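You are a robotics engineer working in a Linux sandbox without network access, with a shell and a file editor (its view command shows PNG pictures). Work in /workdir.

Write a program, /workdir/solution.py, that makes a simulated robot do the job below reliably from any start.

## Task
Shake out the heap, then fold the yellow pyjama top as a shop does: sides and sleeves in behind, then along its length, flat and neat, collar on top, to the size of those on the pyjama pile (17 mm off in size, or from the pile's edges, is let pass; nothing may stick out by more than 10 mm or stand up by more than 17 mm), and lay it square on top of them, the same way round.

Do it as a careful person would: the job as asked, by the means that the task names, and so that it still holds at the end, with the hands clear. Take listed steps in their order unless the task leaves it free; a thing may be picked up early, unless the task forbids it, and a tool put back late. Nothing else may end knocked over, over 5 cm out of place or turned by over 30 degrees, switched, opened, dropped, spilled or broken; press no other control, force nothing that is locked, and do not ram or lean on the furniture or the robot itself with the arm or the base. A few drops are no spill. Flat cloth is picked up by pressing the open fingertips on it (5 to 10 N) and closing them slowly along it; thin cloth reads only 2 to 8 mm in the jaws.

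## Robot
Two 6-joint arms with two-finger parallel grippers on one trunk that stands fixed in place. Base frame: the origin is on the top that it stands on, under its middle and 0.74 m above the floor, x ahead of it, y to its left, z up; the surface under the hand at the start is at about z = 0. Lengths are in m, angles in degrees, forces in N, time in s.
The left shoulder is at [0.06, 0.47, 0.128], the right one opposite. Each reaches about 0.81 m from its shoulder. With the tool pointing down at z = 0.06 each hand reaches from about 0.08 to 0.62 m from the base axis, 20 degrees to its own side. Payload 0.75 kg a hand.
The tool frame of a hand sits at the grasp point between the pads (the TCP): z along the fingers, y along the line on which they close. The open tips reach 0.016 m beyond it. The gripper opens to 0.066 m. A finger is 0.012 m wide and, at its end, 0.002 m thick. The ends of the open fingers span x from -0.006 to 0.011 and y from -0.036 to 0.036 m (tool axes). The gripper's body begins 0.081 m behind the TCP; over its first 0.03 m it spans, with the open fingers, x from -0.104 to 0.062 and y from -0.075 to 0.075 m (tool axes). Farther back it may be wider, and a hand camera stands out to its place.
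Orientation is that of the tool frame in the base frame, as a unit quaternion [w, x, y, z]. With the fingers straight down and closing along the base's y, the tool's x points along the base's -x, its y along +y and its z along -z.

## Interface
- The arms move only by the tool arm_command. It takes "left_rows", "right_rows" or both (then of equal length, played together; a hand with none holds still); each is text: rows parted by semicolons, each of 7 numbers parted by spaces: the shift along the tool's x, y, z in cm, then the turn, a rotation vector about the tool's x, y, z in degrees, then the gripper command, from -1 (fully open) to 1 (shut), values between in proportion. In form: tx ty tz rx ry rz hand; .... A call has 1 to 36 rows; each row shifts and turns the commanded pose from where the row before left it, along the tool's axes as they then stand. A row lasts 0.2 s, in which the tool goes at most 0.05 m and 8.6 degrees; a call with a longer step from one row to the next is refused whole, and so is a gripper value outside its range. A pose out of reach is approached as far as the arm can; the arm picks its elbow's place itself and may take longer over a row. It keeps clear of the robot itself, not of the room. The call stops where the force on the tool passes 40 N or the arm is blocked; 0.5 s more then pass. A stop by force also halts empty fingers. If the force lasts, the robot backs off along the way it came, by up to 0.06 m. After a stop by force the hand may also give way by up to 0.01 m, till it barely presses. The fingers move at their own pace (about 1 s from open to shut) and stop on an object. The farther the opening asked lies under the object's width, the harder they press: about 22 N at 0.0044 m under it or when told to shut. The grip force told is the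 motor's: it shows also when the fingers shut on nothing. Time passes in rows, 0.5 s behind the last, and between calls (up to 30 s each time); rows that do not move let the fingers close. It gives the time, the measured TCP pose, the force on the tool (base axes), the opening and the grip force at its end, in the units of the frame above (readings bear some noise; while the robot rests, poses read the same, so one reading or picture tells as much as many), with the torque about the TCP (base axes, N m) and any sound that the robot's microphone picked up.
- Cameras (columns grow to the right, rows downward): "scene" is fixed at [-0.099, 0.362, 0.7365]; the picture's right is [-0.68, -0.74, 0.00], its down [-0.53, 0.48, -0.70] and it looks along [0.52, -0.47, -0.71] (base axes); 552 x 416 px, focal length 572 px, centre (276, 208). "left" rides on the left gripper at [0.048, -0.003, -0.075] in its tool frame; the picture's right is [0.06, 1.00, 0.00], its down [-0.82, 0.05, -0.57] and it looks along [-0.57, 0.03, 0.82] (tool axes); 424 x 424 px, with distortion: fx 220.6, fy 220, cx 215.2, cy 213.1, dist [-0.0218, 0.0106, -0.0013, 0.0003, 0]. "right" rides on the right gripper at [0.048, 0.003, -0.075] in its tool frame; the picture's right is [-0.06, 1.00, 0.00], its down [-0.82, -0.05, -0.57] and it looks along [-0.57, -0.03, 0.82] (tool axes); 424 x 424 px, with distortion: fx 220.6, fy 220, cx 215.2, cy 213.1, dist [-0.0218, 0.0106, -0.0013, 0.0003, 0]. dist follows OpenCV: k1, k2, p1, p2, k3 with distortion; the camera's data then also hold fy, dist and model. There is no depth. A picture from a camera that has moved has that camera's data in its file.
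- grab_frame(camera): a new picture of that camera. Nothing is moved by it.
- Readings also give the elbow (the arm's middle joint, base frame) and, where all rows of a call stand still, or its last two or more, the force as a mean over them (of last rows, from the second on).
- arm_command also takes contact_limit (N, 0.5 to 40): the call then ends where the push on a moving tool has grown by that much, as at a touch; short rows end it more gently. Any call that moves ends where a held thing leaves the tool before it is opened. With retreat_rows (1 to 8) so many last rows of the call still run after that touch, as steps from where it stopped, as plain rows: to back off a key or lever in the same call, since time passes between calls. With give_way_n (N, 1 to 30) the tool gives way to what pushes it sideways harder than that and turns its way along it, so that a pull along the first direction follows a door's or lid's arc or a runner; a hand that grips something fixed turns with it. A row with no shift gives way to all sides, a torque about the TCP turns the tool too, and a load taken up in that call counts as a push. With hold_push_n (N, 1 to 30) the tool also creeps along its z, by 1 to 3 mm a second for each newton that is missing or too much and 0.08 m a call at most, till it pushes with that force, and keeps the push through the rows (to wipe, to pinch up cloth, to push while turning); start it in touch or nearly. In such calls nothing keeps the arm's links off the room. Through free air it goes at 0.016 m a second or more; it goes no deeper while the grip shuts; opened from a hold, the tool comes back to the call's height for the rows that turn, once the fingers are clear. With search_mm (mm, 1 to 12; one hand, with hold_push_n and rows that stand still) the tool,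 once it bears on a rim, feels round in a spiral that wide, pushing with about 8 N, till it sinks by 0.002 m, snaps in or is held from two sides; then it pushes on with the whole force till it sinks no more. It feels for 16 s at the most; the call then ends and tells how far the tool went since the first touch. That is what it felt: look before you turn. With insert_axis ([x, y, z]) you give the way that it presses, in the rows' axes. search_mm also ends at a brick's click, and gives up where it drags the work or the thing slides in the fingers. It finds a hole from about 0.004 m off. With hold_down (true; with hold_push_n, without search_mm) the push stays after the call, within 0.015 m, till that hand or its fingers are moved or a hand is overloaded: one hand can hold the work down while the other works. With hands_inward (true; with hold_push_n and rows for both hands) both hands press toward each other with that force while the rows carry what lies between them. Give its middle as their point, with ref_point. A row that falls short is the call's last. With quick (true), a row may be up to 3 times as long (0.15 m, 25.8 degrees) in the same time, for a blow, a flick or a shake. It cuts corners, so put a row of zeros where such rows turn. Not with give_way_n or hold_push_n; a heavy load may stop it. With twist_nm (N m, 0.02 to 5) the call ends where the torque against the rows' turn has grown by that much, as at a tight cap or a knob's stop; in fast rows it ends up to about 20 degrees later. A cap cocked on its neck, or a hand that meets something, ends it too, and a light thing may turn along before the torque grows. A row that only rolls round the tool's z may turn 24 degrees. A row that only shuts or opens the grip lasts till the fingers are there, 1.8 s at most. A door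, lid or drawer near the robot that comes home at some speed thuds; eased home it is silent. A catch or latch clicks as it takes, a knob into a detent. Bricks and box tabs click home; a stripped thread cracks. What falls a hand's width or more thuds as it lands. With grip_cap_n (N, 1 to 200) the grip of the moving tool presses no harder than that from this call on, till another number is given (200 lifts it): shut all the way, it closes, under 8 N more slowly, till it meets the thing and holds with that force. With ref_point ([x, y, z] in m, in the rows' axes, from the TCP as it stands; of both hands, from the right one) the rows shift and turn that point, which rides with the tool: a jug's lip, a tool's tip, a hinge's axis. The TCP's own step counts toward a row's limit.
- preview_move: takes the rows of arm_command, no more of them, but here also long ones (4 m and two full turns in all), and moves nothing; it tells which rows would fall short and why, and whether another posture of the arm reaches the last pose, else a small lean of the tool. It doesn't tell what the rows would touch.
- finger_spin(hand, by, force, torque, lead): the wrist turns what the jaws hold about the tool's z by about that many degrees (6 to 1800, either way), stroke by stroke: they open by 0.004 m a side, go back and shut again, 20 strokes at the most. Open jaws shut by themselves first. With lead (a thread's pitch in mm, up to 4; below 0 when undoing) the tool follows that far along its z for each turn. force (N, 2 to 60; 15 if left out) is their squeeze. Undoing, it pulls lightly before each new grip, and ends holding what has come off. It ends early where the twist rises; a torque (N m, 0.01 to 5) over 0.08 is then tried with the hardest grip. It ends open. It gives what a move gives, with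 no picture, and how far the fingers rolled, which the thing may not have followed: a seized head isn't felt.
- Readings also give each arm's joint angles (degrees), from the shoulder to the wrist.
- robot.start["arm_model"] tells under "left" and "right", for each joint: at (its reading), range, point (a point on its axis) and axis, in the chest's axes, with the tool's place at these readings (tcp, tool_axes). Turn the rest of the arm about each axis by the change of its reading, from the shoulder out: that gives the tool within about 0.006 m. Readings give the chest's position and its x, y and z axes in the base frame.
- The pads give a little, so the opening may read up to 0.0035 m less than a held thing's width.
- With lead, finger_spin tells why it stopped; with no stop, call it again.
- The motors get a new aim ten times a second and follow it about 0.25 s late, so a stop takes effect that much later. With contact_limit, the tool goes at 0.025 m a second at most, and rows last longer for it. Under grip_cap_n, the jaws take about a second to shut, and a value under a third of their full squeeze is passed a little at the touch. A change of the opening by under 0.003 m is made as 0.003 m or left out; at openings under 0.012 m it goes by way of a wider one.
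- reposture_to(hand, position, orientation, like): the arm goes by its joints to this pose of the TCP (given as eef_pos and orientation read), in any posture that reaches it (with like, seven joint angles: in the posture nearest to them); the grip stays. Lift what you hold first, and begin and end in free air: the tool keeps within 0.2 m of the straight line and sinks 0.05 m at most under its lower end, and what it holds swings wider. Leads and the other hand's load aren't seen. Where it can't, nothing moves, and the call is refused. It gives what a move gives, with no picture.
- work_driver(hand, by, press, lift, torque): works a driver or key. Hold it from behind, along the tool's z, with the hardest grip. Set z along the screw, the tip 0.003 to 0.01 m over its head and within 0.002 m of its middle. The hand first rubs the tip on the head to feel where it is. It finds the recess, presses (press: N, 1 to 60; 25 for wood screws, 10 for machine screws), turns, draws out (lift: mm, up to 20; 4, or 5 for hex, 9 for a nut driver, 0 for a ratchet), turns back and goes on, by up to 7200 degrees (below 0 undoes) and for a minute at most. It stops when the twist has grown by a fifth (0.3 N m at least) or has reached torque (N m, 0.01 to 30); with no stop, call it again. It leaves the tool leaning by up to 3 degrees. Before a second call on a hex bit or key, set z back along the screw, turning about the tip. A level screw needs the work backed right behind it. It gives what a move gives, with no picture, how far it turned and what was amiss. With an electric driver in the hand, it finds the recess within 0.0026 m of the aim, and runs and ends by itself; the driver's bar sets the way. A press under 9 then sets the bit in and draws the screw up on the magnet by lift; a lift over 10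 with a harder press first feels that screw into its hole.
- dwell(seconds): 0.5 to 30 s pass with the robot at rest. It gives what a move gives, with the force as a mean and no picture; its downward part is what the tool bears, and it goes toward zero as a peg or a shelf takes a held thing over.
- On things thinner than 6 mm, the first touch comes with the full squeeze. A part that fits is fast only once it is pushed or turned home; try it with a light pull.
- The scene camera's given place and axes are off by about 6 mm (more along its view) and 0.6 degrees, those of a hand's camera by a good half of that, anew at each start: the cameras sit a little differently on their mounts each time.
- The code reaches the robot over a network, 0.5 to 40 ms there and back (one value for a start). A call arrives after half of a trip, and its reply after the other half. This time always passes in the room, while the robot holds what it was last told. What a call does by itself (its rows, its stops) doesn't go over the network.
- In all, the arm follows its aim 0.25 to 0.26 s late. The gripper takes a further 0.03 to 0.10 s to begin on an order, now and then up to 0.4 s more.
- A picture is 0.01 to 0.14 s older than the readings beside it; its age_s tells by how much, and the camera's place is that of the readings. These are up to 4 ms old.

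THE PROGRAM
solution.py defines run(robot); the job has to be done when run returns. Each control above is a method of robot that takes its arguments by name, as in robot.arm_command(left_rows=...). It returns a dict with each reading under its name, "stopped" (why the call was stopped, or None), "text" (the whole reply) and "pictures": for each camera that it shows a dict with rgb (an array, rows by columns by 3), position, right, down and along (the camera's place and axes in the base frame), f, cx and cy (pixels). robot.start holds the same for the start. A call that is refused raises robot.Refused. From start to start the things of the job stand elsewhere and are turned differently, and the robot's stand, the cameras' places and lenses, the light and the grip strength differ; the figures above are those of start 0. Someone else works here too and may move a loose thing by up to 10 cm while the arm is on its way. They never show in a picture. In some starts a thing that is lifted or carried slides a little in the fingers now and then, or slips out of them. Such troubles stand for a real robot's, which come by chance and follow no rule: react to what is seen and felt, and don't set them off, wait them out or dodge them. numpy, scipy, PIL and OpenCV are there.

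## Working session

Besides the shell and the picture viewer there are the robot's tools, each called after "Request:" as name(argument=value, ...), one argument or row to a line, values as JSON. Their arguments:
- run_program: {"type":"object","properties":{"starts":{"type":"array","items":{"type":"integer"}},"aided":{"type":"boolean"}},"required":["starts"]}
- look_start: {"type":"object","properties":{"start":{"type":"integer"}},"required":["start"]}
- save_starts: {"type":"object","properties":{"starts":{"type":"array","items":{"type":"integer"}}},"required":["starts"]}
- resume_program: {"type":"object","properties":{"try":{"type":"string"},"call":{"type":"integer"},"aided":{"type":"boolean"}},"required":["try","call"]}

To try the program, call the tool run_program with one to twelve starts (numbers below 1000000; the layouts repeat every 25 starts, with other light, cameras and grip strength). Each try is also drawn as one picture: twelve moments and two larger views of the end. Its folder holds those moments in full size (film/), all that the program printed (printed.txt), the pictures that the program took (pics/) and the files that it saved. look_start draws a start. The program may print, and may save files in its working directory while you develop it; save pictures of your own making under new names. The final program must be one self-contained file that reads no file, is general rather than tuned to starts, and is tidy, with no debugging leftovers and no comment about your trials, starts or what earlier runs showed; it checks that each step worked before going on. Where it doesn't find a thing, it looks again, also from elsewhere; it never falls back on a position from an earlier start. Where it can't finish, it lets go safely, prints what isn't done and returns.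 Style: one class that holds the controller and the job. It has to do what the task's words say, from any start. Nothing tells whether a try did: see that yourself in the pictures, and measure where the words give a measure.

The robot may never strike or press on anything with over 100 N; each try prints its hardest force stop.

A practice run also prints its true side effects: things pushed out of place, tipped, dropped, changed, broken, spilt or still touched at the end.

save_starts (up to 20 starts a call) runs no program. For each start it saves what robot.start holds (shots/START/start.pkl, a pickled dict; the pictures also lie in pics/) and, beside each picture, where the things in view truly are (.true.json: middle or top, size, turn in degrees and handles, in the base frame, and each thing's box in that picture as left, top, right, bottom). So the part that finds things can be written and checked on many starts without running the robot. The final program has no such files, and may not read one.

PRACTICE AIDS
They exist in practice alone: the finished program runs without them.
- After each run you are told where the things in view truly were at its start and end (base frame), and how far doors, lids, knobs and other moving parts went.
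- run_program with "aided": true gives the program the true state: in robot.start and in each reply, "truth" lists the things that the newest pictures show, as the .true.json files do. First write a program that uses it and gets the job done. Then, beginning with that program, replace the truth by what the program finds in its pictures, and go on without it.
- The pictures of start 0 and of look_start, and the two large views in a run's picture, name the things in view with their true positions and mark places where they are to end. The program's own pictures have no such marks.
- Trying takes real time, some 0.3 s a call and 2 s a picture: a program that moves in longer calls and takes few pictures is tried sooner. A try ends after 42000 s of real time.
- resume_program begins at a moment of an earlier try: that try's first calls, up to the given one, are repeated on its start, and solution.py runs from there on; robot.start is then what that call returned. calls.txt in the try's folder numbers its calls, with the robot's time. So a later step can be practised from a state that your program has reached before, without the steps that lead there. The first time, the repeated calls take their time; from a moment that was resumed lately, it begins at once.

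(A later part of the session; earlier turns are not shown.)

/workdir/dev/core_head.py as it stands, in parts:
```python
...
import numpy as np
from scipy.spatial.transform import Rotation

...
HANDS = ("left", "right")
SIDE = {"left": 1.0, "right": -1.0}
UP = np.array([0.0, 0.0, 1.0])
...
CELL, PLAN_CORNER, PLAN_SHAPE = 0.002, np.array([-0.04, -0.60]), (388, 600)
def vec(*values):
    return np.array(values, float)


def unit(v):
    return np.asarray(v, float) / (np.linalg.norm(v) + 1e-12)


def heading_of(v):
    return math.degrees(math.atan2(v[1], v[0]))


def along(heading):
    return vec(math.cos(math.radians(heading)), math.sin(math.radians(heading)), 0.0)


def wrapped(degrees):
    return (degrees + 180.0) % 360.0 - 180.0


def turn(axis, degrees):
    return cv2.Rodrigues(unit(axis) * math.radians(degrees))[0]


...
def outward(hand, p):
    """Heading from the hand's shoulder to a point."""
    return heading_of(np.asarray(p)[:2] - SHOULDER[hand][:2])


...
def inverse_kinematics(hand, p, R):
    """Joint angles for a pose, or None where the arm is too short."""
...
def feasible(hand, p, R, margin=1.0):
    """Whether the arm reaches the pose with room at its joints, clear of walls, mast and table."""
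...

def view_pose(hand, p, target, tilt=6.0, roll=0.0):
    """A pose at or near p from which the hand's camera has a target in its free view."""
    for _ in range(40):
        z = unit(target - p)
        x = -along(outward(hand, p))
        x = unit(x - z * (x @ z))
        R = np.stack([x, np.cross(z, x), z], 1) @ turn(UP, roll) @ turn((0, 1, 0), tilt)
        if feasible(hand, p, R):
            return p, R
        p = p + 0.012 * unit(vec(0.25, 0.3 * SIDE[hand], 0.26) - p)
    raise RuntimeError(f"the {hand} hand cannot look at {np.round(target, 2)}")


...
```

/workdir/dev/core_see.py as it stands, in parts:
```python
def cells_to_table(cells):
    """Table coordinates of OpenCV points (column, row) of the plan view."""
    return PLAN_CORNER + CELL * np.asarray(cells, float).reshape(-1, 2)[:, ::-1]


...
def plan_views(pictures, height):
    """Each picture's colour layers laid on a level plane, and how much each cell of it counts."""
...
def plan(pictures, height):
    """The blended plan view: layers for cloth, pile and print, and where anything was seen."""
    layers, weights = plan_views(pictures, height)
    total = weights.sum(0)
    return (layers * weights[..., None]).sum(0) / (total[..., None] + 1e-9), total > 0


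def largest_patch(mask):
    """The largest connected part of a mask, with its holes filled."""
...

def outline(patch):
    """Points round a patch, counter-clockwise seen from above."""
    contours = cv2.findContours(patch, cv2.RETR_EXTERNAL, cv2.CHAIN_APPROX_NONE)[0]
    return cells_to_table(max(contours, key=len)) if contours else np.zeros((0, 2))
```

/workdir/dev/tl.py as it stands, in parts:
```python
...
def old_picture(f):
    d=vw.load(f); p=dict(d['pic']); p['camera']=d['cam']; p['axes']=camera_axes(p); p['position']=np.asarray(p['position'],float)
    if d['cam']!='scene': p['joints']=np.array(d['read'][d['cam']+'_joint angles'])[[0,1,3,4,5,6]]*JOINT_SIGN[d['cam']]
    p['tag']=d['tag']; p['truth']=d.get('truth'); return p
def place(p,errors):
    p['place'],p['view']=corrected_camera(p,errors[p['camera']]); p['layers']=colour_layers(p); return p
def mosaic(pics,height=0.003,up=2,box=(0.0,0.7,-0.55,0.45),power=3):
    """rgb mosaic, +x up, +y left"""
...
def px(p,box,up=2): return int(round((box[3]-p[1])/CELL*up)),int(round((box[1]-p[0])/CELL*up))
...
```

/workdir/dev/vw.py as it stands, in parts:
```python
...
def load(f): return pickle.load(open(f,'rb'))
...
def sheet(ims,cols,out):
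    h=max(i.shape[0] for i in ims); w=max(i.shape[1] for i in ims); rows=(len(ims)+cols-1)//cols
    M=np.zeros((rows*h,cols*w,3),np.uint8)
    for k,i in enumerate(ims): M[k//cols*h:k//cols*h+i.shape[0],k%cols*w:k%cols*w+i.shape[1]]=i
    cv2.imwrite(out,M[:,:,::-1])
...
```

```bash
cd /workdir; python3 - <<'E'
s=open('/workdir/dev/core_head.py').read()
s=s[:s.index('def view_pose')]+'''def looking_at(hand, p, target, tilt=6.0, roll=0.0):
    """Tool axes that point the fingers from p at a target, rolled about them and tilted back."""
    z = unit(target - p)
    x = -along(outward(hand, p))
    x = unit(x - z * (x @ z))
    return np.stack([x, np.cross(z, x), z], 1) @ turn(UP, roll) @ turn((0, 1, 0), tilt)


def view_pose(hand, p, target):
    """A pose at or near p from which the hand's camera has a target in its free view."""
    for _ in range(60):
        R = looking_at(hand, p, target)
        if feasible(hand, p, R):
            return p, R
        p = p + 0.01 * unit(vec(0.16, 0.34 * SIDE[hand], 0.3) - p)
    raise RuntimeError(f"the {hand} hand cannot look at {np.round(target, 2)}")


def bearing_views(hand, skip, count=13):
    """Poses that look at the table from places, tilts and rolls which differ widely."""
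    poses = []
    for k in itertools.count(500 * skip):
        ahead, aside, high, tilt, roll = (0.5 + k * np.sqrt([2, 3, 5, 7, 11])) % 1
        target = vec(0.3, 0.04, 0.03) if hand == "left" or len(poses) % 2 else vec(0.38, -0.3, 0.0)
        p = vec(0.18 + 0.36 * ahead, SIDE[hand] * (0.42 * aside - 0.05), 0.2 + 0.22 * high)
        R = looking_at(hand, p, target, 25 * tilt - 3, 160 * roll - 80)
        if R[2, 2] < -0.6 and feasible(hand, p, R, 2):
            poses.append((roll, (p, R)))
        if len(poses) == count:
            return [pose for _, pose in sorted(poses, key=lambda item: item[0])]


'''
s=s.replace("from scipy.spatial.transform import Rotation","from scipy.ndimage import map_coordinates\nfrom scipy.optimize import least_squares\nfrom scipy.spatial.transform import Rotation")
open('/workdir/dev/core_head.py','w').write(s)
s=open('/workdir/dev/core_see.py').read()
s=s[:s.index('def outline')]+'''def outline(patch):
    """Points on the table round a patch."""
    contours = cv2.findContours(patch, cv2.RETR_EXTERNAL, cv2.CHAIN_APPROX_NONE)[0]
    if not contours:
        raise RuntimeError("the cloth is not to be seen")
    return cells_to_table(max(contours, key=len))


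def cloth_patch(pictures, height):
    """The yellow top in plan, its print included, and the area of the print that shows."""
    layers = plan(pictures, height)[0]
    yellow = largest_patch(layers[..., 0] > 0.5)
    hull = cv2.fillConvexPoly(np.zeros_like(yellow), cv2.convexHull(cv2.findNonZero(yellow)), 1) if yellow.any() else yellow
    white = cv2.morphologyEx((layers[..., 2] > 0.5).astype(np.uint8), cv2.MORPH_OPEN, np.ones((3, 3), np.uint8)) & hull
    return largest_patch(cv2.morphologyEx(yellow | white, cv2.MORPH_CLOSE, np.ones((3, 3), np.uint8))), white


def footprint(pictures, height=0.006):
    """The part of the table that a heap covers from all sides."""
    layers, weights = plan_views(pictures, height)
    bare = ((np.maximum(layers[..., 0], layers[..., 2]) < 0.3) * weights).sum(0)
    return largest_patch(bare < 0.12 * weights.sum(0))


def beyond(patch, points):
    """How far points lie outside a patch (below zero: inside)."""
    field = cv2.distanceTransform(1 - patch, cv2.DIST_L2, 5) - cv2.distanceTransform(patch, cv2.DIST_L2, 5)
    return depth_in(field, points)


def distance_field(patch):
    """A function that tells how far points lie outside a patch (below zero: inside)."""
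    field = cv2.distanceTransform(1 - patch, cv2.DIST_L2, 5) - cv2.distanceTransform(patch, cv2.DIST_L2, 5)
    field = CELL * (field - 0.5 * np.sign(field))
    return lambda points: map_coordinates(field, ((np.asarray(points)[:, :2] - PLAN_CORNER) / CELL).T, order=1, mode="nearest")


def tip_of(patch, point, radius=0.035):
    """The direction in which the cloth spreads from a point of its outline."""
    near = cells_to_table(cv2.findNonZero(patch)) - point
    return unit(vec(*near[np.linalg.norm(near, axis=1) < radius].mean(0), 0.0))


def spot(end, length, aside, height=0.0):
    """A point given by its distance from a square end, along the cloth and to the left of that."""
    return end["middle"] + length * along(end["heading"]) + aside * along(end["heading"] + 90) + height * UP


def seen_from(end, points):
    """Distances of table points from a square end, along the cloth and to the left of that."""
    return (np.asarray(points)[..., :2] - end["middle"][:2]) @ np.stack([along(end["heading"]), along(end["heading"] + 90)], 1)[:2]


def square_end(patch, width, depth, near=None):
    """The end of a patch that is most like the end of a strip of this width, with straight sides `depth` long.

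    Gives its middle, the heading into the cloth, its width, and the share of its edges that lie as they should.
    """
    distance = distance_field(patch)
    across, down = np.linspace(-0.45, 0.45, 31), np.linspace(0.012, depth, 20)

    def misses(x):
        end = {"middle": vec(x[0], x[1], 0), "heading": 1000 * x[2]}
        return distance(np.vstack([spot(end, 0.0, x[3] * across[:, None])] + [spot(end, down[:, None], side * x[3] / 2) for side in (-1, 1)]))

    edge = outline(patch)
    centre = cells_to_table(cv2.findNonZero(patch)).mean(0)
    corners = cv2.approxPolyDP(cv2.convexHull(edge.astype(np.float32)), 0.004, True).reshape(-1, 2)
    guesses = []
    for a, b in itertools.permutations(corners.astype(float), 2):
        heading = heading_of(b - a) + 90
        if 0.6 * width < np.linalg.norm(b - a) < 1.25 * width and along(heading)[:2] @ (centre - a) > 0:
            if near is None or abs(wrapped(heading - near)) < 35:
                guesses.append(vec(*(a + b) / 2, heading / 1000, np.linalg.norm(b - a)))
    fits = []
    for x in sorted(guesses, key=lambda x: np.minimum(np.abs(misses(x)), 0.03).sum())[:6]:
        for scale in (0.01, 0.003):
            x = least_squares(misses, x, loss="cauchy", f_scale=scale, x_scale=0.01, diff_step=1e-3, max_nfev=25).x
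        fit = np.mean(1 / (1 + (misses(x) / 0.007) ** 4))
        fits.append((fit - 2 * abs(x[3] - width), {"middle": vec(x[0], x[1], 0), "heading": wrapped(1000 * x[2]), "width": x[3], "fit": fit}))
    return max(fits, key=lambda item: item[0])[1] if fits else None


def length_of(end, patch, half_width):
    """How far a patch reaches from its square end, within a band round its middle."""
    local = seen_from(end, outline(patch))
    return local[np.abs(local[:, 1]) < half_width, 0].max() + CELL / 2


'''
a=s.index('def beyond'); b=s.index('def distance_field'); s=s[:a]+s[b:]
open('/workdir/dev/core_see.py','w').write(s)
E
cat > /tmp/t4.py <<'E'
exec(open('/workdir/dev/tl.py').read())
for h in HANDS:
    v=bearing_views(h,0); print(h,len(v))
    for p,R in v: print(p.round(2),inverse_kinematics(h,p,R).round(0), round(np.degrees(np.arccos(-R[2,2]))))
ims=[]
for s in (0,3,6,9):
    E=vw.load('/tmp/cal0.pkl')[0] if s==0 else {c:np.zeros(12) for c in HANDS}
    pics=[place(old_picture(f),E) for f in sorted(glob.glob(f'runs/008_start{s}/s*t_laid.pkl'))][:2 if s==0 else 1]
    t=time.time(); patch,white=cloth_patch(pics,0.002); end=square_end(patch,0.325,0.14); print(end,white.sum()*CELL**2,time.time()-t)
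    box=(0.1,0.6,-0.25,0.35); im=mosaic(pics,0.002,2,box)
    for p in outline(patch): cv2.circle(im,px(p,box),0,(255,0,0),-1)
    w=end['width']/2; cv2.polylines(im,[np.array([px(spot(end,*q),box) for q in ((0.14,w),(0,w),(0,-w),(0.14,-w))])],False,(0,0,255),1)
    ims.append(im)
for s in (0,1,2,5):
    E=vw.load(f'/tmp/cal{s}.pkl')[0]
    pics=[place(old_picture(f),E) for f in sorted(glob.glob(f'runs/008_start{s}/s*_right_cal.pkl'))]
    l,_=plan(pics,0.04); patch=largest_patch(l[...,1]>0.5); end=square_end(patch,0.185,0.17); L=length_of(end,patch,0.09); print(end,L,spot(end,L/2,0))
vw.sheet(ims,2,'pics/v.png')
E
python3 /tmp/t4.py
```

```text
left 13
[0.29 0.36 0.34] [ 10. -22. 103. -49. 105. -44.] 48
[0.25 0.32 0.3 ] [ -5. -38. 120. -44.  83. -33.] 46
[0.44 0.15 0.21] [-25.  42.  42. -44. 114. -34.] 46
[0.35 0.17 0.24] [-33.  22.  64. -30. 110.   6.] 33
[0.36 0.16 0.31] [-35.  21.  49. -26. 114.   1.] 24
[0.27 0.08 0.3 ] [-63.   9.  65.   2.  93.   5.] 13
[0.36 0.26 0.28] [-15.  -0.  90. -41.  93.  45.] 41
[0.32 0.21 0.23] [-24. -10. 110. -43.  71.  59.] 43
[0.28 0.17 0.34] [-49.  -7.  78. -10.  92.  38.] 19
[0.23 0.14 0.23] [-71. -10. 105.  16.  65.  27.] 25
[0.24 0.13 0.3 ] [-64.  -9.  90.   3.  77.  42.] 23
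[0.37 0.35 0.31] [ -0.  -0.  83. -40. 108.  72.] 40
[0.29 0.26 0.38] [-31. -16.  81. -17.  98.  69.] 23
right 13
[ 0.29 -0.36  0.34] [ 26. -25.  94.  -1.  97. -60.] 15
[ 0.25 -0.32  0.23] [ 65. -34. 126. -32.  80. -30.] 33
[ 0.22 -0.37  0.22] [ 56. -51. 134. -22.  76.   2.] 30
[ 0.31 -0.13  0.35] [45.  4. 66. 20. 94. -3.] 26
[ 0.27 -0.08  0.3 ] [59. -1. 81.  7. 74.  3.] 27
[ 0.45 -0.34  0.21] [ 12.  22.  65.  15. 110.  15.] 22
[ 0.36 -0.26  0.28] [10. -1. 97. 51. 91.  9.] 52
[ 0.32 -0.21  0.23] [ 57.   5.  86. -24.  97.  47.] 25
[ 0.23 -0.14  0.23] [ 55. -17. 116.  21.  49.  21.] 37
[ 0.19 -0.09  0.4 ] [ 74.   6.  49.  -6. 107.  43.] 19
[ 0.37 -0.35  0.31] [ 12.  -1.  76.  16. 107.  56.] 15
[ 0.28 -0.27  0.31] [ 55. -16.  94. -20.  95.  75.] 21
[ 0.2  -0.18  0.22] [ 49. -33. 136.  41.  39.  34.] 51
{'middle': array([0.48821762, 0.02516913, 0.        ]), 'heading': np.float64(176.54784121617354), 'width': np.float64(0.32359291245561744), 'fit': np.float32(0.99096584)} 9.999999999999999e-05 0.12799882888793945
{'middle': array([0.52079748, 0.04485886, 0.        ]), 'heading': np.float64(174.37305954333988), 'width': np.float64(0.3093471438910219), 'fit': np.float32(0.9322676)} 0.0 0.08538675308227539
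{'middle': array([0.48034633, 0.01491346, 0.        ]), 'heading': np.float64(177.23717353920972), 'width': np.float64(0.3262426757703174), 'fit': np.float32(0.8668159)} 0.0 0.09148073196411133
{'middle': array([0.48711482, 0.11768082, 0.        ]), 'heading': np.float64(176.25050560018406), 'width': np.float64(0.2981676701916077), 'fit': np.float32(0.81364864)} 0.002196 0.07022619247436523
{'middle': array([ 0.2684806, -0.3733379,  0.       ]), 'heading': np.float64(2.549469124572198), 'width': np.float64(0.1741757001582808), 'fit': np.float32(0.96845055)} 0.21902717221223766 [ 0.37788579 -0.36846652  0.        ]
{'middle': array([ 0.2114293 , -0.45594834,  0.        ]), 'heading': np.float64(15.412407663135582), 'width': np.float64(0.17970201688570311), 'fit': np.float32(0.97951937)} 0.21812741776396793 [ 0.31657085 -0.42696304  0.        ]
{'middle': array([ 0.34701492, -0.34631914,  0.        ]), 'heading': np.float64(-65.83576335021188), 'width': np.float64(0.2032527058066304), 'fit': np.float32(0.9369829)} 0.17784913915939035 [ 0.38341652 -0.42745176  0.        ]
{'middle': array([ 0.25727155, -0.43335908,  0.        ]), 'heading': np.float64(13.1550993674565), 'width': np.float64(0.17716071743391615), 'fit': np.float32(0.9796915)} 0.21027595041028022 [ 0.35965045 -0.40943096  0.        ]
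```

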